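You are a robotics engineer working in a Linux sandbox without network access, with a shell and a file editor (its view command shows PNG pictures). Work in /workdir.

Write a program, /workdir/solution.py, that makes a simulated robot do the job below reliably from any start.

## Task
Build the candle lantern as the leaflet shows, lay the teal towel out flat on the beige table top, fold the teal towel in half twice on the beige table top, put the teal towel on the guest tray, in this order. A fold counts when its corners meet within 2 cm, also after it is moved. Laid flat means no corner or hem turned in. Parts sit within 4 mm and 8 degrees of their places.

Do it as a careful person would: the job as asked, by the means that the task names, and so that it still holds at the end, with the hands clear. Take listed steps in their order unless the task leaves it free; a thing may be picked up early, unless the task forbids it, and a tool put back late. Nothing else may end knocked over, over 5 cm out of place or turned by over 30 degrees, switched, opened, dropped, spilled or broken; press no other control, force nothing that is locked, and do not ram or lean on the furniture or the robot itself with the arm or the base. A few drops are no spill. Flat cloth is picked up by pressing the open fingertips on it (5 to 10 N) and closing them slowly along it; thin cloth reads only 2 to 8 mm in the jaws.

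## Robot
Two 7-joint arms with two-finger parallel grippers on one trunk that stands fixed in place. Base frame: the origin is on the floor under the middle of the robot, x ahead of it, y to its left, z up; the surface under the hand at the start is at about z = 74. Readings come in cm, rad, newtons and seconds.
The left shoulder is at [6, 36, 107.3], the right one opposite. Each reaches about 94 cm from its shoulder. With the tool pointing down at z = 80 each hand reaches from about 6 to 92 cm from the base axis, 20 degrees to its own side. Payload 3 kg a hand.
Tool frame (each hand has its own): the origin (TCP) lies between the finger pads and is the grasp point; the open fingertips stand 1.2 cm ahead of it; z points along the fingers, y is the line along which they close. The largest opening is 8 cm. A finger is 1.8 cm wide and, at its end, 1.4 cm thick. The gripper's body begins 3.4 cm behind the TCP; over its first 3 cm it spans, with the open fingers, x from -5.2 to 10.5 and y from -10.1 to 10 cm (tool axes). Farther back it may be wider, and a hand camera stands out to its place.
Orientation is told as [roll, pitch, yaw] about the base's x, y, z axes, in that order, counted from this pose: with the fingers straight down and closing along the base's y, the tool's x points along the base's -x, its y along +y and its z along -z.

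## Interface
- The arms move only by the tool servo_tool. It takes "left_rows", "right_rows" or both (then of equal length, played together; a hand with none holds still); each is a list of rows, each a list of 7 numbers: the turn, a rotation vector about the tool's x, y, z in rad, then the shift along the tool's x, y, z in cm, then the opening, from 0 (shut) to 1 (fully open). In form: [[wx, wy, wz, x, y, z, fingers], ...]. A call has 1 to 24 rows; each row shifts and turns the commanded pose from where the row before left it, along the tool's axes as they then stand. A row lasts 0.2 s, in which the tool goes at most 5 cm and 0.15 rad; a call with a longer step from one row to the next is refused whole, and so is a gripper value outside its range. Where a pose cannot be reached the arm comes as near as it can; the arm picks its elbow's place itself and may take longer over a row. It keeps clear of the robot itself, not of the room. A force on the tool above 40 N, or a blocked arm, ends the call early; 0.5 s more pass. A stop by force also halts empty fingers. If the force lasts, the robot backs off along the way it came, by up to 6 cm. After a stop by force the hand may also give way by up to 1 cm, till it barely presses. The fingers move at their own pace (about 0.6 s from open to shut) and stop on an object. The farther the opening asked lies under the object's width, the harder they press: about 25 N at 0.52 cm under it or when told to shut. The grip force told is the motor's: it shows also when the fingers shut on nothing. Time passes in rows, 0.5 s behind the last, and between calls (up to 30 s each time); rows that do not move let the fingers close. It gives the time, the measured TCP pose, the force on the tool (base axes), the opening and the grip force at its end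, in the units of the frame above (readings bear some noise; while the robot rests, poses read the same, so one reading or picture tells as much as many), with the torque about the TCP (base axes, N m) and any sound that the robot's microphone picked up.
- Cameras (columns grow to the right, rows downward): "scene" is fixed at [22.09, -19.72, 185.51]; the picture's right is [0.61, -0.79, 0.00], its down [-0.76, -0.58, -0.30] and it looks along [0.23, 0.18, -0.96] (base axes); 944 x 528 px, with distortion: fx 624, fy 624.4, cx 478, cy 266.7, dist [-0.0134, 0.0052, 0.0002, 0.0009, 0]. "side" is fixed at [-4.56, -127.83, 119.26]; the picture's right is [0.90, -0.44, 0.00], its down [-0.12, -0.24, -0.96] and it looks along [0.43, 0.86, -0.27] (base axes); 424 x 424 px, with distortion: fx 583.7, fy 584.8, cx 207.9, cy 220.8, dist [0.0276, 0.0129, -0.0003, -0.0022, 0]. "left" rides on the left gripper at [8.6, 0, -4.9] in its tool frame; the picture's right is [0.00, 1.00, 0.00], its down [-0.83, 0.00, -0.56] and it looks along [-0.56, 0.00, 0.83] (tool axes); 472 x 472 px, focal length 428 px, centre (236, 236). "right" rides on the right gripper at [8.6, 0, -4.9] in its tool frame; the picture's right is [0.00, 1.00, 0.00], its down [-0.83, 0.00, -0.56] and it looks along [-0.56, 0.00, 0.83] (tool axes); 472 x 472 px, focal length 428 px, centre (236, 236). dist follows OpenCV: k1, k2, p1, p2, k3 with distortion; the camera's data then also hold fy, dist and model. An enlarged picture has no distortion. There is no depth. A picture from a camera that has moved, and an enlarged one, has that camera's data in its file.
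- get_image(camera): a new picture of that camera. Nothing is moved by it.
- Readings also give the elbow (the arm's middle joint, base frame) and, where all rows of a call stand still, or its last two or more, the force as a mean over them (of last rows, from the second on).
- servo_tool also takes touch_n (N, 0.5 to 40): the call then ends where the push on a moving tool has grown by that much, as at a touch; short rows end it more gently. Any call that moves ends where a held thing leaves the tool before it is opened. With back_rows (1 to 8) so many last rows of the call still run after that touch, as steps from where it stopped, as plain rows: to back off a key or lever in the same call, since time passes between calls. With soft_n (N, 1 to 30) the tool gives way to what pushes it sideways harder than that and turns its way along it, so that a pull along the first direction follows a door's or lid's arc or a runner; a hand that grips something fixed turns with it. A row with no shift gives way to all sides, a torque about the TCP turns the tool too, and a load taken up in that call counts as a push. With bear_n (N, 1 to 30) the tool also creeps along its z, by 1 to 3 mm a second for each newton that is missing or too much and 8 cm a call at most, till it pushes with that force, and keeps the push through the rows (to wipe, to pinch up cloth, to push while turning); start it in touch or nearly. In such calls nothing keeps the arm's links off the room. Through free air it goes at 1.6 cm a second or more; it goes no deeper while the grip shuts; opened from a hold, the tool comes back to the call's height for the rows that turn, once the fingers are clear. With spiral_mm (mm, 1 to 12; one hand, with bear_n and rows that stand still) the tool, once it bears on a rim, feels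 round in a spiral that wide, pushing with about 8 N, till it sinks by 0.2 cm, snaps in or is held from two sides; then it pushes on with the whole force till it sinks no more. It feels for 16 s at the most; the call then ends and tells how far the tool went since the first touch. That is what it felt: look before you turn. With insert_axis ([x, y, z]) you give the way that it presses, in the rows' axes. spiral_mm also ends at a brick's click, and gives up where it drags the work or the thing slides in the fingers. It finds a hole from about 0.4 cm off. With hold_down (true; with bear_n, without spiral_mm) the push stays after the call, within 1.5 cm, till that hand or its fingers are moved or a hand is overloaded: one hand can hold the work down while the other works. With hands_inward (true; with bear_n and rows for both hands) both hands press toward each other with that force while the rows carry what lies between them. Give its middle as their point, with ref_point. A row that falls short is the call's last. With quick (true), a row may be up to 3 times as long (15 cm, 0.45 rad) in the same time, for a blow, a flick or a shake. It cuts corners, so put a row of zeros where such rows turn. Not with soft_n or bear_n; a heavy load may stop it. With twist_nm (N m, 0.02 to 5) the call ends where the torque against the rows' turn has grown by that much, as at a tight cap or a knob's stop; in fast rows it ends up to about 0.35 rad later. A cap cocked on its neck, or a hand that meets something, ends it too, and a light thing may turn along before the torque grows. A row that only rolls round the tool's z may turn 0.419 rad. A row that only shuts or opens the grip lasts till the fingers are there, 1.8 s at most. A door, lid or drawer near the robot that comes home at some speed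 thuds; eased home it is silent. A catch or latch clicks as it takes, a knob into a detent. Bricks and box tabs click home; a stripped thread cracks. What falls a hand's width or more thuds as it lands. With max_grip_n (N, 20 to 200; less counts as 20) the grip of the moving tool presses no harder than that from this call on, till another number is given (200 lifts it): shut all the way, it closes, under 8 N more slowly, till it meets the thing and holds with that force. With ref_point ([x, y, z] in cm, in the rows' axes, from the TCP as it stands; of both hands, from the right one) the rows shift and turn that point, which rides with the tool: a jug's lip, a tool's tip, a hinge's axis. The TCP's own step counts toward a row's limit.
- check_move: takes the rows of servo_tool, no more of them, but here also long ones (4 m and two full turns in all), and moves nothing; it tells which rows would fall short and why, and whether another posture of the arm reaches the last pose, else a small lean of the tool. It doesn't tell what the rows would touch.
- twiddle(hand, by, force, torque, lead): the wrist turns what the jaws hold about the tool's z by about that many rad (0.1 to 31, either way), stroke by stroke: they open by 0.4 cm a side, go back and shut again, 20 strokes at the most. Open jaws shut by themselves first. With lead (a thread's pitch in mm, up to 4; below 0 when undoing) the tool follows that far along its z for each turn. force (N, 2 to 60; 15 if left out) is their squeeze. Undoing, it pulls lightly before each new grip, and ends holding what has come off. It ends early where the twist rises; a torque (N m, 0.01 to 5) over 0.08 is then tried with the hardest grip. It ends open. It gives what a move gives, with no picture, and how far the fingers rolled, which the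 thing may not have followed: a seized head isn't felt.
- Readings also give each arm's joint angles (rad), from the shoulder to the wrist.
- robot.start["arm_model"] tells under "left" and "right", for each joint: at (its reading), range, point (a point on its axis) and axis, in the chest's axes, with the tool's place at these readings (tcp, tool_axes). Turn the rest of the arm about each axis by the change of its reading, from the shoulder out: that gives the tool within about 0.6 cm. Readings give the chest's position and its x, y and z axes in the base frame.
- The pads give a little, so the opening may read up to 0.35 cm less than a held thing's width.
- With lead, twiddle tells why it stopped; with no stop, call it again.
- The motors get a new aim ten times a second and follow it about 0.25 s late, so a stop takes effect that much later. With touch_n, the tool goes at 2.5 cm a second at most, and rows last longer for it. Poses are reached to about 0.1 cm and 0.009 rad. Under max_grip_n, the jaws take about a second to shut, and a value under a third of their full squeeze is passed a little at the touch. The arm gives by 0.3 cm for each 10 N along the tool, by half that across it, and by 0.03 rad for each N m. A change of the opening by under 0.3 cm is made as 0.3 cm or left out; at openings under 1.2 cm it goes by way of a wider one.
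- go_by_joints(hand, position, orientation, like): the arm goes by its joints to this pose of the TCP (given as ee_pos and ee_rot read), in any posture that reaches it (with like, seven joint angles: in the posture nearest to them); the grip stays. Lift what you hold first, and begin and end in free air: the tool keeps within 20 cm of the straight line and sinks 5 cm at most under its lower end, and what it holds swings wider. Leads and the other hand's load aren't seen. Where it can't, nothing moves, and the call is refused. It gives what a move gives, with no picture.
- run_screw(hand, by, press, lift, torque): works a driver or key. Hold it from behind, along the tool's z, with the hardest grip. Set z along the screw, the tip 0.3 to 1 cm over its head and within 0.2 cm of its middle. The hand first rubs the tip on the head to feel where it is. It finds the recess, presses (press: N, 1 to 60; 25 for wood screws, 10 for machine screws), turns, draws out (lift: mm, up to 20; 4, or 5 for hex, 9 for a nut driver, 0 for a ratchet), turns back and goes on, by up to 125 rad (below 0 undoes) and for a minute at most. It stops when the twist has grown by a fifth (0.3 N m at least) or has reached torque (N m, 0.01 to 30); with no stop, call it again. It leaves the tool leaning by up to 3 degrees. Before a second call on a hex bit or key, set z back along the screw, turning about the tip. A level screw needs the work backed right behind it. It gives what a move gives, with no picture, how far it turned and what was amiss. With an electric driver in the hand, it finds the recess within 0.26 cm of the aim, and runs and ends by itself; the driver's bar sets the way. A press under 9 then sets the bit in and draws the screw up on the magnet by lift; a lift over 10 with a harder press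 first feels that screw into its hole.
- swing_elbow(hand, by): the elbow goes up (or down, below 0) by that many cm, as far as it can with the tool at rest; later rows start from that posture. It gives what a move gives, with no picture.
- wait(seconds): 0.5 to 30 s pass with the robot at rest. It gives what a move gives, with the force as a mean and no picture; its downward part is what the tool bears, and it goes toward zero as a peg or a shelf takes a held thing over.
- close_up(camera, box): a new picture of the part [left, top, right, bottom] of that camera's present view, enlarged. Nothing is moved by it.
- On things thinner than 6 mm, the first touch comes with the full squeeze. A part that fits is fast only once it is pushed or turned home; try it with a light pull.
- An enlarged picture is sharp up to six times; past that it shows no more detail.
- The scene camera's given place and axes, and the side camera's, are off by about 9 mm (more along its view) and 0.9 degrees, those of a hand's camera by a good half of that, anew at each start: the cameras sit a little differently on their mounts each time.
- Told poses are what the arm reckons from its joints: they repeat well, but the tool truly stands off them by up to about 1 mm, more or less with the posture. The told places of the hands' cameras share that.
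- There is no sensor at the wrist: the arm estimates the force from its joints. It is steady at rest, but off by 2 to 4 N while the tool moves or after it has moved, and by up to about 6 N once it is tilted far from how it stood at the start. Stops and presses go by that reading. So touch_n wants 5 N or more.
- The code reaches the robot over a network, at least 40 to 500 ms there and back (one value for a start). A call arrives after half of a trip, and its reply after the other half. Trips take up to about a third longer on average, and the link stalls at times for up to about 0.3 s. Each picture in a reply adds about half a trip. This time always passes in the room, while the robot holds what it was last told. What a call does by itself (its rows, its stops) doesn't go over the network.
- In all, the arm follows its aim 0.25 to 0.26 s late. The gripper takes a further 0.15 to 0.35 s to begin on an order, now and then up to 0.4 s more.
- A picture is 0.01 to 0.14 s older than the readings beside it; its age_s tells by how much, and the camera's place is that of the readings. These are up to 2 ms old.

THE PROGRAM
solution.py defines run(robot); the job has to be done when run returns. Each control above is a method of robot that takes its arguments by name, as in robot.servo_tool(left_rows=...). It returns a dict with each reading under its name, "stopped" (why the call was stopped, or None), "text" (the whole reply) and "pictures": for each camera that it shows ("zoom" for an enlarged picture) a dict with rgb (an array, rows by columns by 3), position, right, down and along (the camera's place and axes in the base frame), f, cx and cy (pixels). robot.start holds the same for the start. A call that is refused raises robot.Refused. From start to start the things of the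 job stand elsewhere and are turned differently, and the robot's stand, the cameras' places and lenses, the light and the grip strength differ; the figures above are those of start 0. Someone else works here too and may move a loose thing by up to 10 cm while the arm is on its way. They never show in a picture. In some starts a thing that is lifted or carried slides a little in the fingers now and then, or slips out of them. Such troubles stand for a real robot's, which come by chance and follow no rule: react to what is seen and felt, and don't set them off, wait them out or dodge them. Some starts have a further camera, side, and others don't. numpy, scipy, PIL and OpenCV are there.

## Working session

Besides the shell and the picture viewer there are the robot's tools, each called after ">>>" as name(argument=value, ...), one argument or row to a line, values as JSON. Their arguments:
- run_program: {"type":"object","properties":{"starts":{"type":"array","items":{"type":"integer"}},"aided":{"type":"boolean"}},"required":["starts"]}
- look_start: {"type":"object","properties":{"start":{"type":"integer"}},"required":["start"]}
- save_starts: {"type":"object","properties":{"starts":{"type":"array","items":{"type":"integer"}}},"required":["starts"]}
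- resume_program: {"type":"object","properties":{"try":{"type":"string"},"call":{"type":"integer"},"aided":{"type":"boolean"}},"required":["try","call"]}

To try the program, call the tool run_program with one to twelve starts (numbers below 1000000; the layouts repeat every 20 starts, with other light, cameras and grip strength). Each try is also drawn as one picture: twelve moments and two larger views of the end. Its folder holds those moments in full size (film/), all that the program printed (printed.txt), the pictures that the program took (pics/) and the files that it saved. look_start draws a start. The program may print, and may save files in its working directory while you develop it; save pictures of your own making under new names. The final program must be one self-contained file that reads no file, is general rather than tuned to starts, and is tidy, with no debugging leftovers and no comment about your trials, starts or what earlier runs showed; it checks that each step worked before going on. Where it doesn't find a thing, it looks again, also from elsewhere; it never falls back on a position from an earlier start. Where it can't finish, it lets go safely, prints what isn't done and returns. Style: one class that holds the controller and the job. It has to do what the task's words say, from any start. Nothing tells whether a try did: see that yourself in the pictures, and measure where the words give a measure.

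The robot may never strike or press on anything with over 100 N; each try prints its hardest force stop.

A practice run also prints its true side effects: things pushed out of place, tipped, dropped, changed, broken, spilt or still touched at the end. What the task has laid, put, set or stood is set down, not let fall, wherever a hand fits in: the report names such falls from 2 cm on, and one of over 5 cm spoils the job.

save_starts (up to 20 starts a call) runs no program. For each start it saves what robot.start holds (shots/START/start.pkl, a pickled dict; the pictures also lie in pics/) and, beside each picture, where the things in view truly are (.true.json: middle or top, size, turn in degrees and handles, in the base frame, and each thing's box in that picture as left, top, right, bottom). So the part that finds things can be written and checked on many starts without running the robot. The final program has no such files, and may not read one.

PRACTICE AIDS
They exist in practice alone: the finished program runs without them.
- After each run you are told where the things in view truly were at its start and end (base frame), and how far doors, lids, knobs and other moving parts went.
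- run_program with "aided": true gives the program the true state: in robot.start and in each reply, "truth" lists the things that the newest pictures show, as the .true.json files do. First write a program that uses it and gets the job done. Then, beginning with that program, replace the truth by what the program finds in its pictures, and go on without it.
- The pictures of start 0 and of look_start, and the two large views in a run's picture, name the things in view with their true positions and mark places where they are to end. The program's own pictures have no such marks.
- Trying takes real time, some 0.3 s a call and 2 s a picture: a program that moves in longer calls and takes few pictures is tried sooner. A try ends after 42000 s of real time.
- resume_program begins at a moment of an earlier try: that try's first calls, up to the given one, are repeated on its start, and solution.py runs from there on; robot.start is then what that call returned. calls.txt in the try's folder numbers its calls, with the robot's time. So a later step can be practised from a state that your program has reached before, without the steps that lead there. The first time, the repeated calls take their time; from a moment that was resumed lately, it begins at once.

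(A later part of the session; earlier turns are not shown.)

```bash
cd /workdir; cat src/main.py | sed -n 420,900p
```

```text
            red, blue, _, seen = self.chart(view, 0)
            greys.append(np.ma.masked_array(blue - red, ~seen))
        grey = np.ma.mean(np.ma.stack(greys), 0)

        def edge(band, axis, places, outward):
            profile = np.where(band.count(axis) > 25, np.ma.median(band, axis).filled(0), np.nan)
            shown = ~np.isnan(profile)
            wood = largest(ndimage.binary_closing(shown & (np.nan_to_num(profile) < 0.09), iterations=3))
            return outward * np.max(outward * places[wood])

        self.near = edge(grey[:, GRID_Y > self.tray.middle[1] + 15], 1, GRID_X, -1)
        self.wall = edge(grey[(GRID_X > self.near + 2) & (GRID_X < self.near + 32)], 0, GRID_Y, 1)

    def find_leaflet(self, views, least):
        """Finds the foot of the standing leaflet: a line with wood before it and paper behind it."""
        votes = 0
        for view in views:
            red, blue, _, seen = self.chart(view, 0)
            paper = (blue - red > 0.3) & (red + blue / 2 > -0.12)
            votes = votes + seen * (1.0 * paper - (np.abs(blue - red) < 0.12))
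        votes = np.sign(votes).astype(np.float32)[::2, ::2]
        offsets = lattice(*[np.arange(-65, 66) * 2 * CELL] * 2)
        best = (0, None, None)
        for angle in np.radians(np.arange(-30, 31, 1.5)):
            back = vec(math.cos(angle), math.sin(angle))
            depth, side = offsets @ back, np.abs(offsets @ across(back)) - LEAFLET.width / 2
            inside = (depth > 0) & (depth < 2) & (side < 0)
            kernel = (2.0 * inside - ((np.abs(depth) < 2) & (side < 3))).reshape(131, 131)
            scores = cv2.filter2D(votes, -1, kernel / np.abs(kernel).sum(), borderType=cv2.BORDER_CONSTANT)
            row, column = np.unravel_index(scores.argmax(), scores.shape)
            if scores.max() > best[0]:
                best = scores.max(), vec(GRID_X[2 * row], GRID_Y[2 * column]), back
        if best[0] > least:
            self.leaflet = Record(foot=best[1], back=best[2])

    def barred(self, ground):
        """Which of these places hold no loose part: those under the leaflet, in the pocket or seen to be empty."""
        depth, side = ((ground - self.leaflet.foot) @ np.c_[self.leaflet.back, across(self.leaflet.back)]).T
        barred = ((np.linalg.norm(ground - self.pocket[:2], axis=1) < 5)
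                  | ((depth > -2) & (np.abs(side) < LEAFLET.width / 2 + 1)))
        for place in self.mirages:
            barred |= np.linalg.norm(ground - place[:2], axis=1) < 1
        return barred

    def find_parts(self, names, views):
        """Finds standing parts by their rims, which agree between the views only at the right height."""
        ground = lattice(np.arange(self.near + 1, self.near + 58, 0.3), np.arange(-62, self.wall, 0.3))
        shape = (len(np.unique(ground[:, 0])), -1)
        angles = np.linspace(0, 2 * math.pi, 20, endpoint=False)
        found = {}
        for name in names:
            part = PARTS[name]
            centres = np.c_[ground, np.full(len(ground), TABLE + part.height)]
            total, count = np.zeros(len(ground)), np.zeros(len(ground))
            for view in views:
                inner = ndimage.minimum_filter(view.free, 41, mode="constant")
                column, row = np.clip(self.pixels(view, centres), 0, len(inner) - 1).astype(int).T
                seen = inner[row, column] > 0
                if seen.any():
                    scores = np.zeros(len(ground))
                    scores[seen] = self.ring_scores(view, part.radii[:1], centres[seen], angles)
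                    scores[cv2.blur(view.tint[..., 0], (15, 15))[row, column] < -0.27] /= 2    # the towel's weave
                    total += seen * np.log(ndimage.maximum_filter(scores.reshape(shape), 3).ravel() + 0.02)
                    count += seen
            scores = np.exp((total + math.log(0.4)) / (count + 1))
            scores[(count < 2) | self.barred(ground)] = 0
            for other, foot in {**self.places, **found}.items():
                if other in found or other not in names:
                    scores[np.linalg.norm(ground - foot[:2], axis=1) < 4] = 0
            if scores.max() > part.clarity:
                found[name] = above(ground[scores.argmax()], 0)
        self.places.update(found)
        return found

    def fallen_spots(self, name, views):
        """Up to three places that have the colour of a part, the likeliest first."""
        part, total, count = PARTS[name], 0, 0
        for view in views:
            red, blue, _, seen = self.chart(view, part.radii[0])
            total = total + seen * ~is_teal(red, blue) * np.clip((blue - red) / part.hue, 0, 1)
            count = count + seen
        ground = lattice(GRID_X, GRID_Y)
        scores = cv2.GaussianBlur(total / (count + 0.3), (0, 0), 8).ravel()
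        scores[self.barred(ground) | (np.abs(ground[:, 0] - self.near - 30) > 28) | (ground[:, 1] > self.wall - 2)] = 0
        spots = [foot[:2] for foot in self.places.values()]
        for _ in range(3):
            for spot in spots:
                scores[np.linalg.norm(ground - spot, axis=1) < 6] = 0
            if scores.max() > 0.28:
                spots.append(ground[scores.argmax()])
        return spots[len(self.places):]

    def fit_fallen(self, view, name, spot):
        """How a part lies near a spot: its middle, and the ways that its top may point; or None."""
        part = PARTS[name]
        middle, angle, step, turns = above(spot, part.radii[0]), 0.0, 0.2, np.arange(0, math.pi, 0.09)
        for span in (15, 4, 3):
            centres = middle + step * lattice(*[np.arange(-span, span + 1)] * 2, [0])
            scores = np.array([self.fallen_scores(view, part, centres, angle + turn) for turn in turns])
            turn, centre = np.unravel_index(scores.argmax(), scores.shape)
            middle, angle = centres[centre], angle + turns[turn]
            step, turns = step / 2, np.linspace(-0.4, 0.4, 5) * step
        if scores.max() < 0.48:
            return None

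        def wick(top):
            line = np.outer(np.arange(-0.6, 0.61, 0.05), np.cross(top, (0, 0, 1)))
            points = middle + (part.height / 2 + 0.6) * top + line
            light = cv2.remap(view.tint, self.pixels(view, points[None]), None, cv2.INTER_LINEAR)[0, :, 2]
            return np.max(ndimage.grey_closing(light, 11) - light)

        tops = [end * vec(math.cos(angle), math.sin(angle), 0) for end in (1, -1)]
        return Record(middle=middle, tops=[max(tops, key=wick)] if name == "candle" else tops, score=scores.max())

    def part_views(self):
        """Views of the left part of the table, where the lantern's parts are laid out."""
        left = min(self.wall - 22, 43)
        spots = [(20, left - 14), (20, left), (32, left - 3), (32, left - 17)]
        return list(self.views_from("left", [self.overlook("left", (self.near + x, y), 52, 0.45) for x, y in spots]))

    def survey(self):
        """Finds the tray, the table's edges, the leaflet and the parts, and calibrates both cameras."""
        self.travel({"left": self.viewpoint(above((46, 28), 0), 56, 0.5)})
        far_view = self.find_tray()
        self.find_edges([self.look("left")])
        views = self.part_views()
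        self.find_edges(views)
        for shift, least in ((0, 0.6), (8, 0.55), (-8, 0.45)):
            spot = self.near + 34 + shift, self.tray.middle[1] + 26
            views += self.views_from("right", [self.overlook("right", spot, 52, 0.3)])
            self.find_leaflet(views, least)
            if self.leaflet:
                break
        else:
            raise RuntimeError("the leaflet was not found")
        self.find_parts(list(PARTS), views[:4])
        for _ in range(3):
            poses = [self.viewpoint(self.pocket, *stance)
                     for stance in ((19, 0.4, 0), (10, 0, 0), (13, 0, 1.3), (18, 0, 0.2), (13, 0, -1.5))]
            poses = [pose for pose in poses if self.strain("right", *pose[:2]) < 1]
            if self.calibrate("right", POCKET.radii, self.pocket, [far_view, *self.views_from("right", poses)]):
                break
            far_view = self.find_tray()
        else:
            raise RuntimeError("the tray's pocket was not found")
        self.find_tray()
        self.park("right")
        for name in sorted(self.places, key=lambda name: np.linalg.norm(self.places[name][:2] - (55, 25))):
            rim = self.places[name] + (0, 0, PARTS[name].height)
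            close = max(11, 17 - PARTS[name].height)
            poses = [self.viewpoint(rim, *stance)
                     for stance in ((21, 0.2, -1), (21, 0.2, 0), (close, 0, 0.3), (20, 0.2, 1))]
            poses = [pose for pose in poses if self.strain("left", *pose[:2]) < 1 and self.room(*pose[:2]) > 2]
            if len(poses) > 2 and self.calibrate("left", PARTS[name].radii, rim, list(self.views_from("left", poses))):
                break

    def find_towel(self, view, height=0.4):
        """The towel's outline in a view: its points, area and rectangle, and its tips, sharpest first."""
        red, blue, _, seen = self.chart(view, height)
        mask = ndimage.binary_opening(seen & is_teal(red, blue))
        mask = largest(ndimage.binary_fill_holes(ndimage.binary_closing(mask, iterations=2)))
        points = cells(mask)
        if len(points) * CELL ** 2 < 15:
            return None
        disc = cv2.getStructuringElement(cv2.MORPH_ELLIPSE, (25, 25)).astype(np.float32)
        angles = 360 * cv2.filter2D((mask | ~seen).astype(np.float32), -1, disc / disc.sum())
        rim = mask & ~ndimage.binary_erosion(mask) & (angles < max(155, angles[mask].min() + 10))
        tips = []
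        for angle, point in sorted(zip(angles[rim], cells(rim)), key=lambda pair: pair[0]):
            if all(np.linalg.norm(point - tip.point) > 2.6 for tip in tips):
                inward = unit(points[np.linalg.norm(points - point, axis=1) < 4.5].mean(0) - point)
                tips.append(Record(point=point, inward=inward, angle=float(angle)))
        return Record(points=points, area=len(points) * CELL ** 2, tips=tips, box=rectangle(points), view=view,
                      whole=not (ndimage.binary_dilation(mask, iterations=3) & ~seen).any())

    def hem_score(self, view, start, end):
        """The share of the way between two points along which the view shows an unbroken hem."""
        shares, offsets = lattice(np.linspace(0.08, 0.92, 50), np.arange(-2.5, 2.55, 0.1)).T
        points = start + np.outer(shares, end - start) + np.outer(offsets, unit(across(end - start)))
        pixels = self.pixels(view, np.c_[points, np.full(len(points), TABLE + 0.8)]).reshape(50, -1, 2)
        strip = cv2.remap(view.tint, pixels, None, cv2.INTER_LINEAR)
        steps = np.linalg.norm(ndimage.gaussian_filter(strip, (0.8, 1, 0), order=(0, 1, 0)), axis=2)
        best = np.zeros(steps.shape[1])
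        for row in np.clip(steps / 0.02 - 0.5, 0, 1):
            best = ndimage.maximum_filter1d(best, 5) + row
        return best.max() / len(steps)

    def find_corners(self, view, tip, ways):
        """Measures how well the layers of the folded towel meet at its free corner, which is near tip.

        Counted along the two ways that lead inward from there, outer is the corner of the outline and
        top that of the top layer: the innermost point from which an edge runs along each way. spread
        allows for the bottom layer, which the first fold leaves hidden a little inward along the second way.
        """
        ticks = np.arange(-3, 8, 0.05)
        ground = lattice(ticks, ticks)
        pixels = self.pixels(view, tip + np.c_[ground @ ways, np.zeros(len(ground))]).reshape(len(ticks), -1, 2)
        patch = cv2.remap(np.log(view.picture["rgb"].astype(np.float32) + 20), pixels, None, cv2.INTER_LINEAR)
        red, blue, _ = cv2.split(cv2.remap(view.tint, pixels, None, cv2.INTER_LINEAR))
        cloth = largest(ndimage.binary_opening(is_teal(red, blue), iterations=2))
        runs = []
        for image in (patch, patch.transpose(1, 0, 2)):
            slope = ndimage.gaussian_filter(image, (1.3, 3, 0), order=(1, 0, 0))
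            edge = np.linalg.norm(slope - ndimage.gaussian_filter1d(slope, 3, 0), axis=2)
            run = np.clip(0.4 * edge / np.median(edge[120:, 120:]) - 0.6, 0, 1)
            for column in reversed(range(len(ticks) - 2)):
                onward = np.maximum(run[:, column + 1], 0.98 * ndimage.maximum_filter1d(run[:, column + 2], 3))
                run[:, column] = 0.975 * onward + 0.025 * run[:, column]
            runs.append(run)
        scores = np.minimum(runs[0], runs[1].T) * ndimage.binary_dilation(cloth, iterations=6)
        scores = ndimage.gaussian_filter(scores, 1)[:160, :160]
        if scores.max() < 0.65 or not cloth.any():
            raise RuntimeError("the folded towel shows no corner")
        rim = ground[cloth.ravel()]
        outer = rim[rim.sum(1) < rim.sum(1).min() + 3].min(0)
        peaks = scores == ndimage.maximum_filter(scores, 11)
        corners, scores = ticks[np.argwhere(peaks)], scores[peaks]
        clearest = scores[np.linalg.norm(corners - outer, axis=1) > 0.7].max()
        corners = corners[scores >= np.clip(clearest - 0.05, 0.65, 0.8)]
        top = corners[corners.sum(1).argmax()]
        spread = max(np.linalg.norm(corners - outer, axis=1).max(), math.dist(top, outer + (0, 1.3)))
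        return Record(outer=tip[:2] + outer @ ways, top=tip[:2] + top @ ways, lag=top - outer, spread=spread)

    # ------------------------------------------------------------------ the lantern

    def sight_ring(self, hand, radii, guess, axes):
        """Hovers over a ring and measures its centre, always from the same place in the tool's axes."""
        for _ in range(3):
            self.travel({hand: (guess - axes @ (2.5, 0, 13), axes)})
            view = self.look(hand)
            centre, score = self.fit_ring(view, radii, guess, 2.0)
            if score < 0.45:
                return None, view
            if np.linalg.norm(centre - guess) < 0.8:
                break
            guess = centre
        return centre, view

    def foot_offset(self, view, name):
        """How far along the tool's x a held part's foot stands, by the arc that faces the camera."""
        part, (position, axes) = PARTS[name], self.pose[view.hand]
        angles = heading(axes[:, 0]) + np.linspace(-1.15, 1.15, 48)
        foot, score = self.fit_ring(view, part.radii[:1], position - (0, 0, part.grip), 0.9, angles=angles)
        return (foot - position)[:2] @ axes[:2, 0] if score > 0.4 else None

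    def search(self, name):
        """Looks for a part that is not where it was: round that place, then all over the table."""
        sweeps = [("left", [(self.near + x, self.wall - y) for x in (10, 24, 36) for y in (22, 38)]),
                  ("right", [(self.near + x, self.tray.middle[1] + y) for y in (44, 22, 2) for x in (10, 24, 36)])]
        if name in self.last_seen:
            spot = self.last_seen.pop(name)[:2]
            spot[1] = min(spot[1], self.wall - 20)
            sweeps.insert(0, ("left" if spot[1] > 5 else "right", spot + [(0, -6), (0, 5), (9, 0)]))
        for hand, spots in sweeps:
            self.park(OTHER[hand])
            poses = [self.overlook(hand, (max(x, 40), y), 50, 0.45 if x > 36 else 0.7) for x, y in spots]
            views = list(self.views_from(hand, poses))
            if self.find_parts([name], views):
                return
            if PARTS[name].hue and any(self.stand_up(name, spot) for spot in self.fallen_spots(name, views)):
                return
        self.mirages.clear()
        raise RuntimeError(f"the {name} was not found")

    def stand_up(self, name, spot):
        """Stands a part up that has fallen near a spot; returns whether it lay there.

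        The hand takes it with the wrist leaning over its top and tips it upright. Where the arm has no
        room for that, the part is first laid down in a better place.
        """
        part, hand = PARTS[name], "left" if spot[1] > 8 else "right"
        shoulder = vec(6, 36 * SIDE[hand])
        self.park(OTHER[hand])
        for _ in range(3):
            lie = self.fit_fallen(self.look_down(hand, above(spot, part.radii[0]), 22), name, spot)
            if not lie:
                return False
            grips = []
            for top, (pitch, flip) in itertools.product(lie.tops, ((0.85, 0), (0, 0), (0, math.pi))):
                point = above(lie.middle + (part.height / 2 - 0.56 * part.radii[0]) * top, max(part.radii[0], 2.2))
                grip = self.stance(hand, point, {wrap(heading(top) + flip): 0}, (pitch,))
                grip.point = point
                grip.cost += 20 * grip.fault - 10 * pitch * np.sign(top[:2] @ unit(spot - shoulder) + 0.35)
                grips.append(grip)
            grip = min(grips, key=lambda grip: grip.cost)
            self.travel({hand: (grip.point + (0, 0, 12), grip.axes, OPEN)})
            self.move({hand: [(grip.point + (0, 0, 5),)]}, 3)
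            self.grasp(hand, name, grip.point)
            self.rise([hand], 10, 1.0)
            foot = self.free_spot([hand])
            spot, yaws = foot[:2], [wrap(heading(foot[:2] - shoulder) + turn) for turn in (-1.57, 1.57)]
            ease = {yaw: abs(wrap(yaw - grip.yaw)) for yaw in yaws}
            stance = self.stance(hand, foot + (0, 0, part.grip), ease, (-0.62 if grip.pitch else 0,))
            self.set_down(hand, foot, stance.axes)
            if grip.pitch:
                self.park(hand)
                return True
            del self.places[name]
        return False

    def part_stance(self, hand, name, foot, pitches):
        yaws = {yaw: 0.4 * abs(yaw) for yaw in np.arange(-1.8, 1.81, 0.2)}
        return self.stance(hand, foot + (0, 0, PARTS[name].grip), yaws, pitches, ignore=name)

    def grasp(self, hand, name, grip):
        if self.move({hand: [(grip,)]}, 0.5, touch_n=9) and self.at(hand)[2] > grip[2] + 0.4:
            raise RuntimeError(f"the fingers met something on the way down to the {name}")
        self.fingers([hand], [0])
        if not -0.6 < self.gap(hand) - 2 * PARTS[name].radii[0] < 0.3:
            raise RuntimeError(f"the fingers missed the {name}")
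        self.held[hand] = name

    def pick(self, hand, name):
        """Takes a part by its sides, looking twice on the way down, and lifts it gently. Returns by how
        much foot_offset is out for this part."""
        part, foot = PARTS[name], self.places[name]
        stance = self.part_stance(hand, name, foot, (0, 0.15, 0.3, 0.45, -0.15) if hand == "left" else (0,))
        self.opening[hand] = OPEN
        rim, _ = self.sight_ring(hand, part.radii, foot + (0, 0, part.height), stance.axes)
        if rim is not None:
            self.move({hand: [(rim + (0, 0, 6),), (rim + (0, 0, 3),)]}, 3)
            nearer, score = self.fit_ring(self.look(hand), part.radii, rim, 1.0, 1.2)
        if rim is None or score < 0.45 or math.dist(nearer[:2], rim[:2]) > 0.8:
            self.last_seen[name] = self.places.pop(name)
            self.mirages.append(foot)
            raise RuntimeError(f"the {name} is no longer where it was")
        self.places[name] = foot = rim - (0, 0, part.height)
        self.grasp(hand, name, foot + (0, 0, part.grip))
        expected = (foot - self.at(hand))[:2] @ self.pose[hand][1][:2, 0]
        seen = self.foot_offset(self.look(hand), name) if hand == "right" else None
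        self.rise([hand], 8, 1.0)
        del self.places[name]
        return seen - expected if seen is not None and abs(seen - expected) < 0.35 else 0

    def free_spot(self, hands):
        """A place on the table, away from the other things, that these hands reach."""
        def freedom(xy):
            gaps = [np.linalg.norm(xy - foot[:2]) - 9 for foot in self.places.values()]
            gaps.append(np.linalg.norm(self.clutter - xy, axis=1).min() - 5)
            gaps += [4 - 2 * self.strain(hand, above(xy, height), attitude()) for hand in hands for height in (3, 20)]
            return min(gaps) - 0.02 * np.linalg.norm(xy - self.at(hands[0])[:2]) - 0.2 * max(0, xy[1] - 14)

        spots = lattice(self.near + np.arange(7, 29, 2), np.arange(self.tray.middle[1] + 20, self.wall - 14, 2))
        return above(max(spots, key=freedom), 0)

    def set_down(self, hand, foot, axes=None):
        """Lowers the held part onto the table; without axes, the tool keeps the pitch that it has."""
        name = self.held[hand]
        grip = foot + (0, 0, PARTS[name].grip)
        if axes is None:
            axes = self.part_stance(hand, name, foot, (math.asin(self.pose[hand][1][2, 0]),)).axes
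        self.travel({hand: (grip + (0, 0, 9), axes)})
        if self.move({hand: [(grip + (0, 0, 2),)]}, 0.5, touch_n=9):
            self.clutter = np.vstack([self.clutter, foot[:2]])
            self.rise([hand], 6)
            raise RuntimeError(f"something lies where the {name} was to stand")
        self.move({hand: [(above(foot, 1.7),)]}, 0.3, touch_n=6)
        self.fingers([hand], [OPEN])
        self.held[hand], self.places[name] = None, foot
        self.rise([hand], 12)

    def insert(self, name, bias):
        """Lowers the held part into its seat, lets go once it is home, and checks how it stands."""
        part, cup = PARTS[name], PARTS["cup"]
        radii, height = (POCKET.radii, POCKET.height) if name == "cup" else (cup.radii, cup.seat + cup.height)
        axes = attitude()
        self.travel({"right": (above(self.pocket[:2] - 14 * self.tray.axis + (0, 15), part.grip + 9), axes)})
        for _ in range(4):
            target, view = self.sight_ring("right", radii, above(self.pocket, height), axes)
            if target is None:
                raise RuntimeError(f"the seat of the {name} is no longer where it was")
            self.pocket = above(target, POCKET.height)
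            offset = self.foot_offset(view, name)
            if offset is None or abs(offset - bias) > 0.7:
                raise RuntimeError(f"the {name} has slid in the fingers")
            home = above(target - (offset - bias) * axes[:, 0], part.seat + part.grip)
            self.move({"right": [(above(home, part.lip + part.grip + 3),),
                                 (above(home, part.lip + part.grip + 1),)]}, 2.5)
            self.move({"right": [(home - (0, 0, 0.5),)]}, 0.4, touch_n=6)
            if 0.35 < self.at("right")[2] - home[2] < 2.3:
                self.fingers(["right"], [0, 0], bear_n=8, spiral_mm=3)
            if abs(self.at("right")[2] - home[2]) < 0.35:
                break
            self.rise(["right"], part.lip + 1, 1.5)
        else:
            raise RuntimeError(f"the {name} does not go into its seat")
        self.fingers(["right"], [OPEN])
        self.held["right"], self.places[name] = None, above(target, part.seat)
        self.move({"right": [(above(self.at("right"), part.seat + part.height + 3),)]}, 2)
        if not self.seated(name):
            raise RuntimeError(f"the {name} does not stand in its seat")
        del self.places[name]

    def seated(self, name):
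        part = PARTS[name]
        rim, _ = self.sight_ring("right", part.radii, above(self.pocket, part.seat + part.height), attitude())
        return rim is not None and np.linalg.norm((rim - self.pocket)[:2]) < 0.55

    def build_lantern(self):
        self.survey()
        self.clutter = self.look_at_towel().points[::20]
        for name in PARTS:
            self.mirages.clear()
            for _ in range(8):
                try:
                    if name not in self.places:
                        self.search(name)
                    if self.strain("right", self.places[name] + (3, 3, 20), attitude()) > 0:
                        self.park("right")
                        self.pick("left", name)
                        self.set_down("left", self.free_spot(HANDS))
                    self.park("left")
                    self.insert(name, self.pick("right", name))
                    print(f"The {name} stands in its seat.")
                    break
                except RuntimeError as trouble:
                    print(f"Setback: {trouble}")
                    self.let_go()
                    self.park("left")
                    self.find_tray()
            else:
                raise RuntimeError(f"the {name} could not be put in its place")

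    # ------------------------------------------------------------------ handling cloth

    @property
    def bench(self):
        """The free stretch of table between the tray, the leaflet and the robot."""
        right = self.tray.middle[1] + (np.abs(self.tray.axis) @ (TRAY.width, TRAY.length)) / 2
        ends = [self.leaflet.foot + side * LEAFLET.width / 2 * across(self.leaflet.back) for side in (-1, 1)]
        return Record(near=max(self.near + 1.3, 25.5), far=min(end[0] for end in ends), middle=max(0, right + 29.5))

    def look_at_towel(self, spot=None, height=58):
        """Looks for the towel with the right hand, moving on till it sees all of it."""
        self.park("left")
        middle = vec(max(self.near + 16.5, 42), self.bench.middle)
        spots = [middle if spot is None else spot, middle + (8, -25), middle + (8, 15), self.tray.middle]
        towel = None
        for _ in range(4):
            self.travel({"right": self.overlook("right", spots.pop(0) + (0.11 * height, 0), height, 0.4)})
            towel = self.find_towel(self.look("right")) or towel
            if towel and towel.whole:
                break
            if towel:
                spots.insert(0, towel.box.middle)
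                height = 60
        if not towel:
            raise RuntimeError("the towel was not found")
        return towel

    def pinch(self, grips, opening, layers=1, start=5.3, outward=None, lift=(0, 0, 2), base=0.0):
        """Presses the open fingertips on the cloth and closes them slowly along it; grips maps each hand
        to a spot and its axes. Returns the hands that came up empty.

        With outward, the spot is that of the inner fingertip, which stays there while the outer one
        comes from beyond the hem. That one is set so much lower that it takes the given number of
        layers; it is set higher instead where the layer lies on other cloth, which reaches up to base.
        """
        def pose(hand, gap, height):
            spot, axes = grips[hand]
            point = above(spot, height)
            if outward is not None:
                sign = np.sign(axes[:2, 1] @ outward)
                slant = min(0.25, 0.3 * layers / gap) if layers > 1 else -0.05 if base else 0.05
                axes = tilted(axes, sign * axes[:2, 1], slant)
                point += sign * axes[:, 1] * gap / 2
            return on_tips(point, axes, gap)

        self.move({hand: [pose(hand, opening, start + 3), pose(hand, opening, start)] for hand in grips}, 3)
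        if any(np.linalg.norm(self.at(hand) - pose(hand, opening, start)[0]) > 1 for hand in grips):
            raise RuntimeError("the towel lies out of reach")
        resting = np.mean([self.state[hand + "_wrist_force"][2] for hand in grips])
        press = 10 + float(np.clip(resting - 0.5, -1.5, 2.5))
        lowest = base + 0.3 * layers + (0.1 if outward is None else -0.2)
        self.move({hand: [pose(hand, opening, lowest)] for hand in grips}, 0.5, touch_n=8)
        gaps = [opening] * 2 + list(np.arange(opening, 0.7 + 0.45 * layers, -0.36))
        while gaps:
            steps = {}
            for hand in grips:
                height = self.at(hand)[2] - pose(hand, gaps[0], 0)[0][2]
                shut = (*pose(hand, gaps[-1] - 0.4, height)[:2], 0)
```

```bash
cd /workdir; cat src/main.py | sed -n 900,1391p
```

```text
                shut = (*pose(hand, gaps[-1] - 0.4, height)[:2], 0)
                steps[hand] = [pose(hand, gap, height) for gap in gaps] + [shut] * 2
            if not self.play(steps, bear_n=press):
                break
            gaps = [gap for gap in gaps[1:] if gap < max(map(self.gap, grips)) - 0.1]
        else:
            self.fingers(grips, [0, 0])
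        for hand in grips:
            self.held[hand] = "towel"
        goals = {hand: [(self.at(hand) + lift,)] for hand in grips}
        try:
            self.move(goals, 1.5)
        except RuntimeError:
            self.move(goals, 1.5)
        missed = [hand for hand in grips if self.gap(hand) < 0.15]
        for hand in missed:
            self.held[hand] = None
        return missed

    def check_hold(self, hands, least=0.1):
        if any(self.gap(hand) < least for hand in hands):
            raise RuntimeError("the towel slipped out of the fingers")

    def release(self, hands, opening=4.0, still=None):
        """Opens the fingers slowly; with still, the finger that lies that way stays where it is."""
        steps = {}
        for hand in hands:
            position, axes = self.pose[hand]
            shift = 0 if still is None else -axes[:, 1] * np.sign(axes[:2, 1] @ still) / 2
            steps[hand] = [(position + shift * (gap - self.gap(hand)) + (0, 0, 0.03 * row), axes, gap)
                           for row, gap in enumerate(np.linspace(self.gap(hand) + 0.8, opening, 7), 1)]
            self.held[hand] = None
        self.play(steps)

    def turn_out(self, way, opening):
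        """Lets go of a hem that has curled back, and sweeps it over with the trailing fingers."""
        self.release(HANDS, opening, way)
        sweep = ((opening / 2 + 0.5, 0.1), (opening / 2 + 3.7, 2.3), (opening / 2 + 3.7, 8))
        self.move({hand: [(self.at(hand) + (*(ahead * way), up), tilted(self.pose[hand][1], -way, 0.1))
                          for ahead, up in sweep] for hand in HANDS}, 2)

    # ------------------------------------------------------------------ laying the towel flat

    def tip_grip(self, hand, tip, closing, inset=3.2, turn=0.0):
        """Where and how to pinch a tip, the fingers closing about along the given direction."""
        xy = tip.point + inset * tip.inward
        yaws, skews = {}, ((0, 0), (-0.4, 1), (0.4, 1), (-0.8, 2), (0.8, 2), (1.57, 3))
        for flip, (skew, cost) in itertools.product((-1, 1), skews):
            yaw = wrap(heading(closing) + flip * math.pi / 2 + skew)
            later = SIDE[hand] * wrap(yaw + turn)
            yaws[yaw] = cost + 0.5 * abs(later + 0.6) + 3 * max(0, later - 1.4, -2.2 - later)
        stance = self.stance(hand, above(xy, 1.6), yaws)
        stance.xy = xy
        return stance

    def take_tip(self, hand, tip, crosswise=False):
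        """Pinches a tip of the towel after a closer look; returns the way the cloth ran from it."""
        for attempt in range(4):
            grip = self.tip_grip(hand, tip, across(tip.inward) if crosswise else tip.inward)
            self.travel({hand: (above(tip.point + 2 * tip.inward, 16), grip.axes, OPEN)})
            towel = self.find_towel(self.look(hand))
            tips = [seen for seen in (towel.tips if towel else [])
                    if np.linalg.norm(seen.point - tip.point) < 4 + attempt]
            if tips:
                tip = min(tips, key=lambda seen: np.linalg.norm(seen.point - tip.point) + seen.angle / 30)
            elif not towel or np.linalg.norm(towel.points - tip.point - 3 * tip.inward, axis=1).min() > 1:
                break
            grip = self.tip_grip(hand, tip, across(tip.inward) if crosswise else tip.inward, 3.2 + 0.6 * attempt)
            if not self.pinch({hand: (grip.xy, grip.axes)}, 6.0 if attempt or crosswise else 5.0):
                return wrap(heading(tip.inward) - grip.yaw)
            crosswise = not crosswise
        raise RuntimeError("a tip of the towel could not be pinched")

    def stretch(self, span, yaws):
        """Lifts the towel with both hands and draws it taut; returns how far apart the hands are."""
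        bench = self.bench
        x = max(bench.near + 23, 53)
        self.move({hand: [(above(self.at(hand), max(12, self.at(hand)[2] - TABLE)),),
                          (above((x, bench.middle + SIDE[hand] * span / 2), 34), attitude(yaws[hand]))]
                   for hand in HANDS})
        for _ in range(3):
            self.check_hold(HANDS)
            self.move({hand: [(above((x, bench.middle + SIDE[hand] * 27), 34),)] for hand in HANDS}, 0.5, touch_n=5)
            span = self.at("left")[1] - self.at("right")[1]
            if span > 53 or self.state["right_wrist_force"][1] - self.state["left_wrist_force"][1] > 4:
                break
        self.check_hold(HANDS)
        return span

    def spread(self, span, yaws, length, margin):
        """Lays the towel, which hangs so long from both hands, on the bench from the far side to the near.
        Its hem meets the table in motion, so that it trails out. margin is the cloth in the fingers."""
        bench = self.bench
        end = bench.near + margin
        run = min(length + 8, bench.far + 0.3 - end)

        def path(hand, points):
            y = bench.middle + SIDE[hand] * span / 2
            axes = self.stance(hand, above((end, y), 2.4), {yaws[hand]: 0}).axes
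            return [(above((end + back, y), height), axes) for back, height in points]

        self.move({hand: path(hand, [(run, length + 1.2)]) for hand in HANDS}, 3)
        self.note(self.robot.wait(seconds=1.5))
        self.check_hold(HANDS)
        curve = [(run - 3, length + 0.2), (run - 11, length - 2.7), (0.42 * run, 0.6 * length), (3.5, 4.4), (0, 2.4)]
        self.move({hand: path(hand, curve) for hand in HANDS}, 4.8)

    def trail(self, hand):
        """Hangs the towel from one hand and draws its end along the table; returns the tip of that end.

        The end has to meet the table at a shallow angle, or it rolls under and shows blunt.
        """
        free, side, top = OTHER[hand], SIDE[hand], 56
        x, y = max(self.near + 18, 47), np.clip(self.bench.middle - side * 16, -16, 16)

        def pose(along, height):
            return above((x, y + side * along), height), attitude(0, -0.027 * max(0, height - 23))

        for attempt in range(4):
            self.park(free)
            self.move({hand: [pose(0, top)]})
            self.note(self.robot.wait(seconds=2))
            self.move({hand: [pose(26, top - 10.5), pose(45, 0.7 * top - 14.5)],
                       free: [(), self.viewpoint(above((x, y + side * 9), 0), 40, 0.3)]})
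            self.check_hold([hand])
            tail = self.find_towel(self.look(free))
            tip = min(tail.tips, key=lambda tip: side * tip.point[1], default=None) if tail else None
            if not tip or side * (tip.point[1] - y) > 22:
                top = max(34, top - 11)
            elif tip.angle < 126 or attempt > 1:
                return tip
        raise RuntimeError("the towel's hanging end was not found")

    def spread_by_diagonal(self, towel, skip):
        """Hangs the towel by a tip and takes the tip that hangs lowest, till both are opposite corners.

        A square tip is likely a true corner. So are those that trailed when the towel was last laid, and
        of a folded towel the near left one; of a heap, one toward the right hand is preferred. skip passes
        over tips that were tried in vain.
        """
        folded = towel.area > 0.85 * towel.box.length * towel.box.width
        liking = vec(-0.2, 0.2) if folded else vec(0.12, 0) if towel.area > 450 else vec(0.03, -0.06)

        def hand_for(tip):
            return "left" if tip.point[1] > self.bench.middle + 4 else "right"

        def cost(tip):
            return abs(tip.angle - 105) / 25 + self.tip_grip(hand_for(tip), tip, tip.inward).cost - liking @ tip.point

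        tip = sorted(towel.tips, key=cost)[skip % len(towel.tips)]
        hand = hand_for(tip)
        self.park(OTHER[hand])
        runs = {hand: self.take_tip(hand, tip)}
        self.rise([hand], 30 if math.dist(tip.point, self.tray.middle) < TRAY.length / 2 else 6)
        for hangs in range(1, 5):
            free, side = OTHER[hand], SIDE[hand]
            if self.held[free]:
                self.move({hand: [(self.at(hand) + (0, 0, 6),)], free: [(self.at(free) + (0, side * 6, -8),)]}, 3)
                self.release([free], 5.0)
                self.move({free: [(self.at(free) + (0, -side * 8, 6),)]})
            runs[free] = self.take_tip(free, self.trail(hand), crosswise=True)
            yaws = {key: float(np.clip(wrap(-SIDE[key] * math.pi / 2 - runs[key]), -1.5, 1.5)) for key in HANDS}
            span = self.stretch(np.linalg.norm(self.at("left") - self.at("right")), yaws)
            if span > (47, 45, 40, 0)[hangs - 1]:
                break
            hand = free
        self.spread(span - 4, yaws, 25.5, 5.0)
        self.release(HANDS)
        self.rise(HANDS, 8)

    def square_tips(self, towel):
        """For each corner of the towel's rectangle, nearest first, the square tip that lies in it, or None."""
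        box = towel.box
        corners = [box.middle + a * box.length / 2 * box.axis + b * box.width / 2 * across(box.axis)
                   for a in (-1, 1) for b in (-1, 1)]
        return [next((tip for tip in towel.tips if 84 < tip.angle < 131 and math.dist(tip.point, corner) < 3), None)
                for corner in sorted(corners, key=lambda corner: corner[0])]

    def long_edge(self, towel):
        """A long edge to lift the towel by, with a grip for each end; or None.

        That is the near edge if it lies clean. Else it is the farthest one that shows from end to end,
        for one that runs under other cloth would wrap the towel round itself.
        """
        pairs = [(pair, 1) for pair in itertools.combinations(towel.tips, 2)]
        near_tips = self.square_tips(towel)[:2]
        if all(near_tips) and towel.area > 0.9 * TOWEL.length * TOWEL.width and towel.box.width > TOWEL.width - 0.3:
            pairs.append((near_tips, -1))
        choices = []
        for pair, way in pairs:
            right, left = sorted(pair, key=lambda tip: tip.point[1])
            edge = left.point - right.point
            misfit, outward = np.linalg.norm(edge) - TOWEL.length, -way * unit(across(edge))
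            behind = np.sum((towel.points - left.point) @ outward < 0) * CELL ** 2
            if edge[1] < 25 or not -7 < misfit < 2.5 or behind < 200 or min(left.angle, right.angle) > 135:
                continue
            score = self.hem_score(towel.view, right.point, left.point)
            if score > 0.66:
                tips, turn = {"left": left, "right": right}, math.pi / 2 - heading(edge)
                grips = {hand: self.tip_grip(hand, tips[hand], outward, turn=turn) for hand in HANDS}
                cost = abs(misfit) / 2 - 8 * score
                cost += sum(max(0, tip.angle - 112) / 15 - 0.2 * tip.point[0] for tip in pair)
                if max(grip.fault for grip in grips.values()) < 1.5:
                    choices.append(Record(cost=cost + 50 * way, tips=tips, grips=grips, turn=turn, outward=outward))
        return min(choices, key=lambda choice: choice.cost, default=None)

    def spread_by_edge(self, edge):
        missed, margin = HANDS, 3.6
        self.travel({hand: (above(grip.xy, 15), grip.axes, 5.0) for hand, grip in edge.grips.items()})
        for inset, opening, outward in ((-0.3, 4.4, edge.outward), (0.9, 5.45, None), (1.8, 5.9, None)):
            shift = 0 if outward is None else -1.5 * outward
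            grips = {hand: (edge.grips[hand].xy + inset * edge.tips[hand].inward + shift, edge.grips[hand].axes)
                     for hand in missed}
            missed = self.pinch(grips, opening, 1, 3.3, outward)
            if not missed:
                break
        else:
            raise RuntimeError("a corner of the towel could not be pinched")
        yaws = {hand: wrap(grip.yaw + edge.turn) for hand, grip in edge.grips.items()}
        span = self.stretch(min(np.linalg.norm(self.at("left") - self.at("right")), 36), yaws)
        self.spread(span - (1.2 if span < 45 else 4), yaws, TOWEL.width + 1.7 - margin, margin)
        if edge.outward[0] > 0:
            self.turn_out(vec(-1, 0), 2.4)
        else:
            self.release(HANDS, 6.0, vec(1, 0))
            self.rise(HANDS, 8)

    def lies_flat(self, towel):
        """Whether the outline is that of the whole towel, with four square corners, all on the table."""
        return (all(self.square_tips(towel)) and towel.area > 0.962 * TOWEL.length * TOWEL.width
                and abs(towel.box.axis[1]) > 0.85 and towel.points[:, 0].min() > self.near - 0.6)

    def flatten(self):
        """Spreads the towel till it lies flat; returns its outline."""
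        lifts = setbacks = 0
        while self.state["t"] < PATIENCE and setbacks < 12:
            try:
                towel = self.look_at_towel()
                if self.lies_flat(towel):
                    print(f"The towel lies flat, {towel.box.length:.1f} by {towel.box.width:.1f} cm.")
                    return towel
                edge = self.long_edge(towel) if lifts < 6 and setbacks < 2 else None
                lifts = lifts + 1 if edge else 0
                if edge:
                    self.spread_by_edge(edge)
                else:
                    self.spread_by_diagonal(towel, setbacks)
                setbacks = 0
            except RuntimeError as trouble:
                print(f"Setback: {trouble}")
                setbacks += 1
                self.let_go()
        raise RuntimeError("the towel could not be laid flat")

    # ------------------------------------------------------------------ folding the towel

    @staticmethod
    def leftward(towel):
        """The axis of the towel's rectangle that points most to the left."""
        axis = max((towel.box.axis, across(towel.box.axis)), key=lambda axis: abs(axis[1]))
        return axis * np.sign(axis[1])

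    @staticmethod
    def crossing(towel, axis, along):
        """The two ends of a cut across the towel, so far along an axis from its middle; the right one first."""
        lengthwise, crosswise = ((towel.points - towel.box.middle) @ np.c_[axis, across(axis)]).T
        cut = crosswise[np.abs(lengthwise - along) < 1]
        if not len(cut):
            raise RuntimeError("the towel's outline has a gap")
        return towel.box.middle + along * axis + np.outer(np.percentile(cut, (0.5, 99.5)), across(axis))

    def check_fold(self, towel, length, width):
        if not (-2 < towel.box.length - length < 3.5 and -1.5 < towel.box.width - width < 3
                and towel.area > 0.85 * towel.box.length * towel.box.width):
            raise RuntimeError(f"the folded towel measures {towel.box.length:.1f} by {towel.box.width:.1f} cm")

    def folding_place(self):
        """Where the middle of the first fold is to lie: in reach, beside the tray and clear of the leaflet.
        Near a wall the left hand must end the second fold well off its shoulder, or its elbow swings out."""
        foot, back = self.leaflet.foot, self.leaflet.back

        def cost(place):
            x, y = place
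            sides = np.clip(y + vec(-2, 24) - foot[1], -LEAFLET.width / 2, LEAFLET.width / 2)
            far = np.min(foot[0] - sides * back[1] / back[0]) - x - TOWEL.width / 2
            spare = x - TOWEL.width / 2 - self.near
            awkward = (self.strain("left", above((x + 12, y), 3), attitude(0, 0.05, 0.1))
                       + (self.wall < 59) * max(0, 39 - math.dist((x - 9, y + 18), (6, 36))))
            return (3 * max(0, 7.5 - far, -0.3 - spare, 40.5 - x) + 0.3 * max(0, 3.5 - spare) + awkward
                    + 0.1 * abs(x - 51) + 0.05 * abs(y + 9.5))

        return min(lattice(np.arange(39, 66, 0.5), self.tray.middle[1] + np.arange(24.5, 45, 0.5)), key=cost)

    def first_fold(self, towel):
        """Lifts the towel by its short midline, so that it hangs double, and lays it down to the right.

        The upper layer gains on the lower one as both bend onto the table; the wrists lean along the
        way to keep that bend small.
        """
        outward, reach, twist = -across(self.leftward(towel)), TOWEL.width / 2 - 3.2, -0.035
        x, y = self.folding_place()
        spots = {hand: self.crossing(towel, outward, SIDE[hand] * reach).mean(0) - (0, 0.15) for hand in HANDS}
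        lean = max((0.05, 0.15, 0.25), key=lambda pitch: pitch - sum(
            self.strain("left", above(xy, 2), attitude(0, pitch, 0.2)) for xy in (spots["left"], (x + reach, y))))
        roll = max((0.1, 0.2, 0.33), key=lambda roll: roll - self.strain(
            "left", above((x + reach, y + 2), 4.6), attitude(0, lean, roll)))
        pitches, rolls = {"left": lean, "right": lean - 0.35}, {"left": -roll, "right": -0.38}
        grips = {hand: (spots[hand], attitude(heading(outward) + twist, pitches[hand])) for hand in HANDS}

        def paths(points):
            return {hand: [(above((x + SIDE[hand] * reach, y + back), height),
                            tilted(attitude(twist, pitches[hand]), vec(0, 1), np.clip(rolls[hand], -most, most)))
                           for back, height, most in points] for hand in HANDS}

        self.travel({hand: (above(xy, 18) + (0, 6 * SIDE[hand], 0), axes, 6.0) for hand, (xy, axes) in grips.items()})
        if self.pinch(grips, 6.0, start=2.0):
            raise RuntimeError("the towel's midline could not be pinched")
        self.move(paths([(towel.box.middle[1] - y, 12, 0), (towel.box.middle[1] - y + 2, 25, 0.5), (30, 24.3, 1.2)]), 3)
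        self.note(self.robot.wait(seconds=1.5))
        self.check_hold(HANDS)
        self.move(paths([(26, 23.3, 1.2), (15, 19.9, 1.2), (10, 13.3, 1.0), (5, 7.5, 0.7),
                         (2, 4.6, 0.35), (0, 3, 0.2)]), 4.8)
        self.release(HANDS)
        self.rise(HANDS, 8)
        half = self.look_at_towel(vec(x + 2, y + 10), 50)
        self.check_fold(half, TOWEL.width, TOWEL.length / 2)
        if max(math.dist(*self.crossing(half, self.leftward(half), 8)), half.box.length - 1.4) > TOWEL.width + 0.85:
            raise RuntimeError("the first fold is askew")
        return half

    def second_fold(self, half):
        """Takes both layers at the far edge and turns them over, kept taut, onto the near edge; returns
        where the folded towel lies."""
        axis, margin = self.leftward(half), 4.6
        edge = np.array([self.crossing(half, axis, along)[0] for along in np.linspace(-5, 8, 6)])
        axis = unit(vec(np.polyfit(edge[:, 1], edge[:, 0], 1)[0], 1))
        outward, grips, paths = -across(axis), {}, {}
        arc = [((1 + math.cos(angle)) / 2, 1.2 + 9.2 * math.sin(angle)) for angle in np.linspace(0.4, 2.8, 8)]
        arc.append((0, 2.8))
        for hand in HANDS:
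            inset, short = (4.0, 5.0) if hand == "left" else (3.2, 5.55)
            along = (half.box.middle - edge.mean(0)) @ axis + SIDE[hand] * (half.box.width / 2 - inset)
            spot = edge.mean(0) + along * axis
            axes = attitude(heading(outward) - SIDE[hand] * math.pi / 2, -0.25)
            grips[hand] = spot - margin * outward, axes
            first = spot - (margin + 0.5) * outward
            last = spot - (TOWEL.width - short) * outward + 0.2 * axis
            paths[hand] = [on_tips(above(last + (first - last) * share, height), axes) for share, height in arc]
        self.travel({hand: (above(xy, 16), axes, margin + 0.8) for hand, (xy, axes) in grips.items()})
        self.pinch(grips, margin + 0.8, 2, 2.8, outward, lift=(*(-0.9 * outward), 2))
        self.check_hold(HANDS, 0.45)
        self.move(paths, 2.8)
        self.check_hold(HANDS, 0.3)
        self.turn_out(-outward, 3.2)
        middle = half.box.middle - TOWEL.width / 4 * outward
        self.square_up(middle, outward, 0)
        return middle

    def tug(self, corners, ways, floor):
        """Scoops up the top layer at its corner and draws it out toward the other corners. Where the
        layer below comes along, the hem is only put back."""
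        axes = attitude(heading(ways[0]) + math.pi / 2, -0.2)
        pull = np.clip((0.1, 1.1) - corners.lag, -2.1, (0, 1.2)) @ ways
        spots = [corners.top + (2.6, inset) @ ways for inset in (2.6, 3.2, 3.8, 4.4)]
        spot = next((spot for spot in spots if self.room(above(spot + pull, floor + 3.4), axes) > 0), spots[-1])
        self.travel({"right": (above(spot - 2 * ways[0], 14), axes, 3.1)})
        if not self.pinch({"right": (spot, axes)}, 3.1, 1, floor + 4.5, -ways[0], (0, 0, 2.6), floor + 0.8):
            start = self.at("right")
            if self.gap("right") > 0.48:
                pull = -ways[0]
            self.move({"right": [(start + (*(0.6 * pull), 0),), (above(start[:2] + pull, floor + 3.7),)]}, 0.9)
        self.release(["right"], 3.9, ways[0])
        self.rise(["right"], 6, 2)

    def look_at_corners(self, tip, ways, floor):
        view = self.look_down("right", above(tip + ways.sum(0), floor + 2), 19)
        return self.find_corners(view, above(tip, floor + 2), ways)

    def square_up(self, spot, foldward, floor):
        """Makes the four corners of the twice-folded towel meet, the better the fewer tugs it takes.
        The last fold lies toward foldward; floor is the height of what the towel lies on.

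        The top layer goes round the others at that fold, and so falls short of them.
        """
        packet = self.look_at_towel(spot, 42)
        self.check_fold(packet, TOWEL.length / 2, TOWEL.width / 2)
        inward = across(packet.box.axis) * np.sign(across(packet.box.axis) @ foldward)
        ways = np.array([inward, -across(inward)])
        if math.dist(*self.crossing(packet, ways[1], 8)) > TOWEL.width / 2 + 0.95:
            raise RuntimeError("the second fold is askew")
        tip = packet.box.middle - vec(packet.box.width, packet.box.length) / 2 @ ways
        corners = self.look_at_corners(tip, ways, floor)
        for aim in np.linspace(1.55, 1.9, 7):
            if not aim < corners.spread < 4.8:
                break
            self.tug(corners, ways, floor)
            corners = self.look_at_corners(corners.outer, ways, floor)
        if corners.spread > 1.95:
            raise RuntimeError(f"the towel's corners lie {corners.spread:.1f} cm apart")
        print(f"The folded towel's corners meet within {corners.spread:.1f} cm.")

    def put_on_tray(self, place):
        """Takes the folded towel by its last fold and draws it, fold first, over the rim into the tray."""
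        self.find_tray()
        packet = self.look_at_towel(place, 42)
        axis, side = self.leftward(packet), across(self.tray.axis)
        outward, yaw = -across(axis), heading(axis)
        spot = self.crossing(packet, axis, 0)[0] - 5.5 * outward
        self.travel({"right": (above(spot, 16), attitude(yaw), 6.3)})
        self.pinch({"right": (spot, attitude(yaw))}, 6.3, 4, 4.0, outward)
        self.check_hold(["right"], 0.7)
        start, square = self.at("right")[:2], heading(self.tray.axis)
        bay = self.tray.middle + TRAY.bay * self.tray.axis
        turn = [(start + (4, -3), 5, yaw - 0.4, 0.1), (start + (5, -9), 5, yaw - 1, 0.2),
                (start + (4, -15), 5.5, square, 0.25)]
        over_rim = ((21, 6, 0.3), (17, 8.5, 0.5), (3, 8.5, 0.5), (-1.5, 7.5, 0.5), (-2.4, 5, 0))
        enter = [(bay - 0.5 * self.tray.axis + back * side, height, square + 0.05 * (back < 20), lean)
                 for back, height, lean in over_rim]
        self.move({"right": [(above(xy, height), tilted(attitude(yaw), across(vec(math.cos(yaw), math.sin(yaw))), lean))
                             for xy, height, yaw, lean in turn + enter]}, 1.8)
        self.check_hold(["right"], 0.5)
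        self.move({"right": [(above(self.at("right"), 3.4),)]}, 0.5, touch_n=6)
        self.release(["right"], 6.5, side)
        self.rise(["right"], 8, 2)
        self.square_up(bay, -side, TRAY.floor)
        packet = self.look_at_towel(bay, 42)
        if np.any(np.abs((packet.points - bay) @ np.c_[self.tray.axis, side]).max(0) > vec(*TRAY.bay_size) / 2 + 1.5):
            raise RuntimeError("the towel does not lie within the tray")

    def serve_towel(self):
        for _ in range(8):
            towel = self.flatten()
            try:
                self.put_on_tray(self.second_fold(self.first_fold(towel)))
                return
            except RuntimeError as trouble:
                print(f"Setback: {trouble}")
                self.let_go()
        raise RuntimeError("the towel could not be folded and laid on the tray")

    # ------------------------------------------------------------------ the job

    def lay_down(self, hand):
        """Lays whatever a hand holds on a free part of the table."""
        if self.held[hand] in PARTS:
            self.set_down(hand, self.free_spot([hand]))
            return
        x, y = max(self.near + 14, 46), self.bench.middle
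        self.travel({hand: (above((x, y - 6 * SIDE[hand]), 26), attitude())})
        self.move({hand: [(above((x, y + 12 * SIDE[hand]), 9),)]}, 3)
        self.move({hand: [(above(self.at(hand), 4),)]}, 0.5, touch_n=8)
        self.release([hand])

    def let_go(self):
        """Sets down whatever the hands still hold and takes them clear."""
        for hand in HANDS:
            name = self.held[hand]
            if name in PARTS:
                self.fingers([hand], [0])
                self.last_seen[name] = self.at(hand)
            if self.gap(hand) < (2 * PARTS[name].radii[0] - 0.6 if name in PARTS else 0.1):
                self.held[hand] = None
        if all(self.held.values()):
            self.held["left"] = None
        for hand in sorted(HANDS, key=lambda hand: bool(self.held[hand])):
            for _ in range(3):
                try:
                    if self.held[hand]:
                        self.lay_down(hand)
                    if self.gap(hand) < OPEN - 2:
                        self.fingers([hand], [min(OPEN, self.gap(hand) + 3)])
                    self.park(hand)
                    break
                except (RuntimeError, self.robot.Refused) as trouble:
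                    print(f"Setback: {trouble}")

    def run(self):
        steps = [("the lantern", self.build_lantern), ("the towel", self.serve_towel)]
        while steps:
            try:
                steps[0][1]()
                steps.pop(0)
            except (RuntimeError, self.robot.Refused) as trouble:
                print(f"Not done: {' and '.join(name for name, _ in steps)} ({trouble}).")
                self.let_go()
                return
        self.park("right")
        print("Done: the lantern is built and the folded towel lies on the tray.")


def run(robot):
    Job(robot).run()
```

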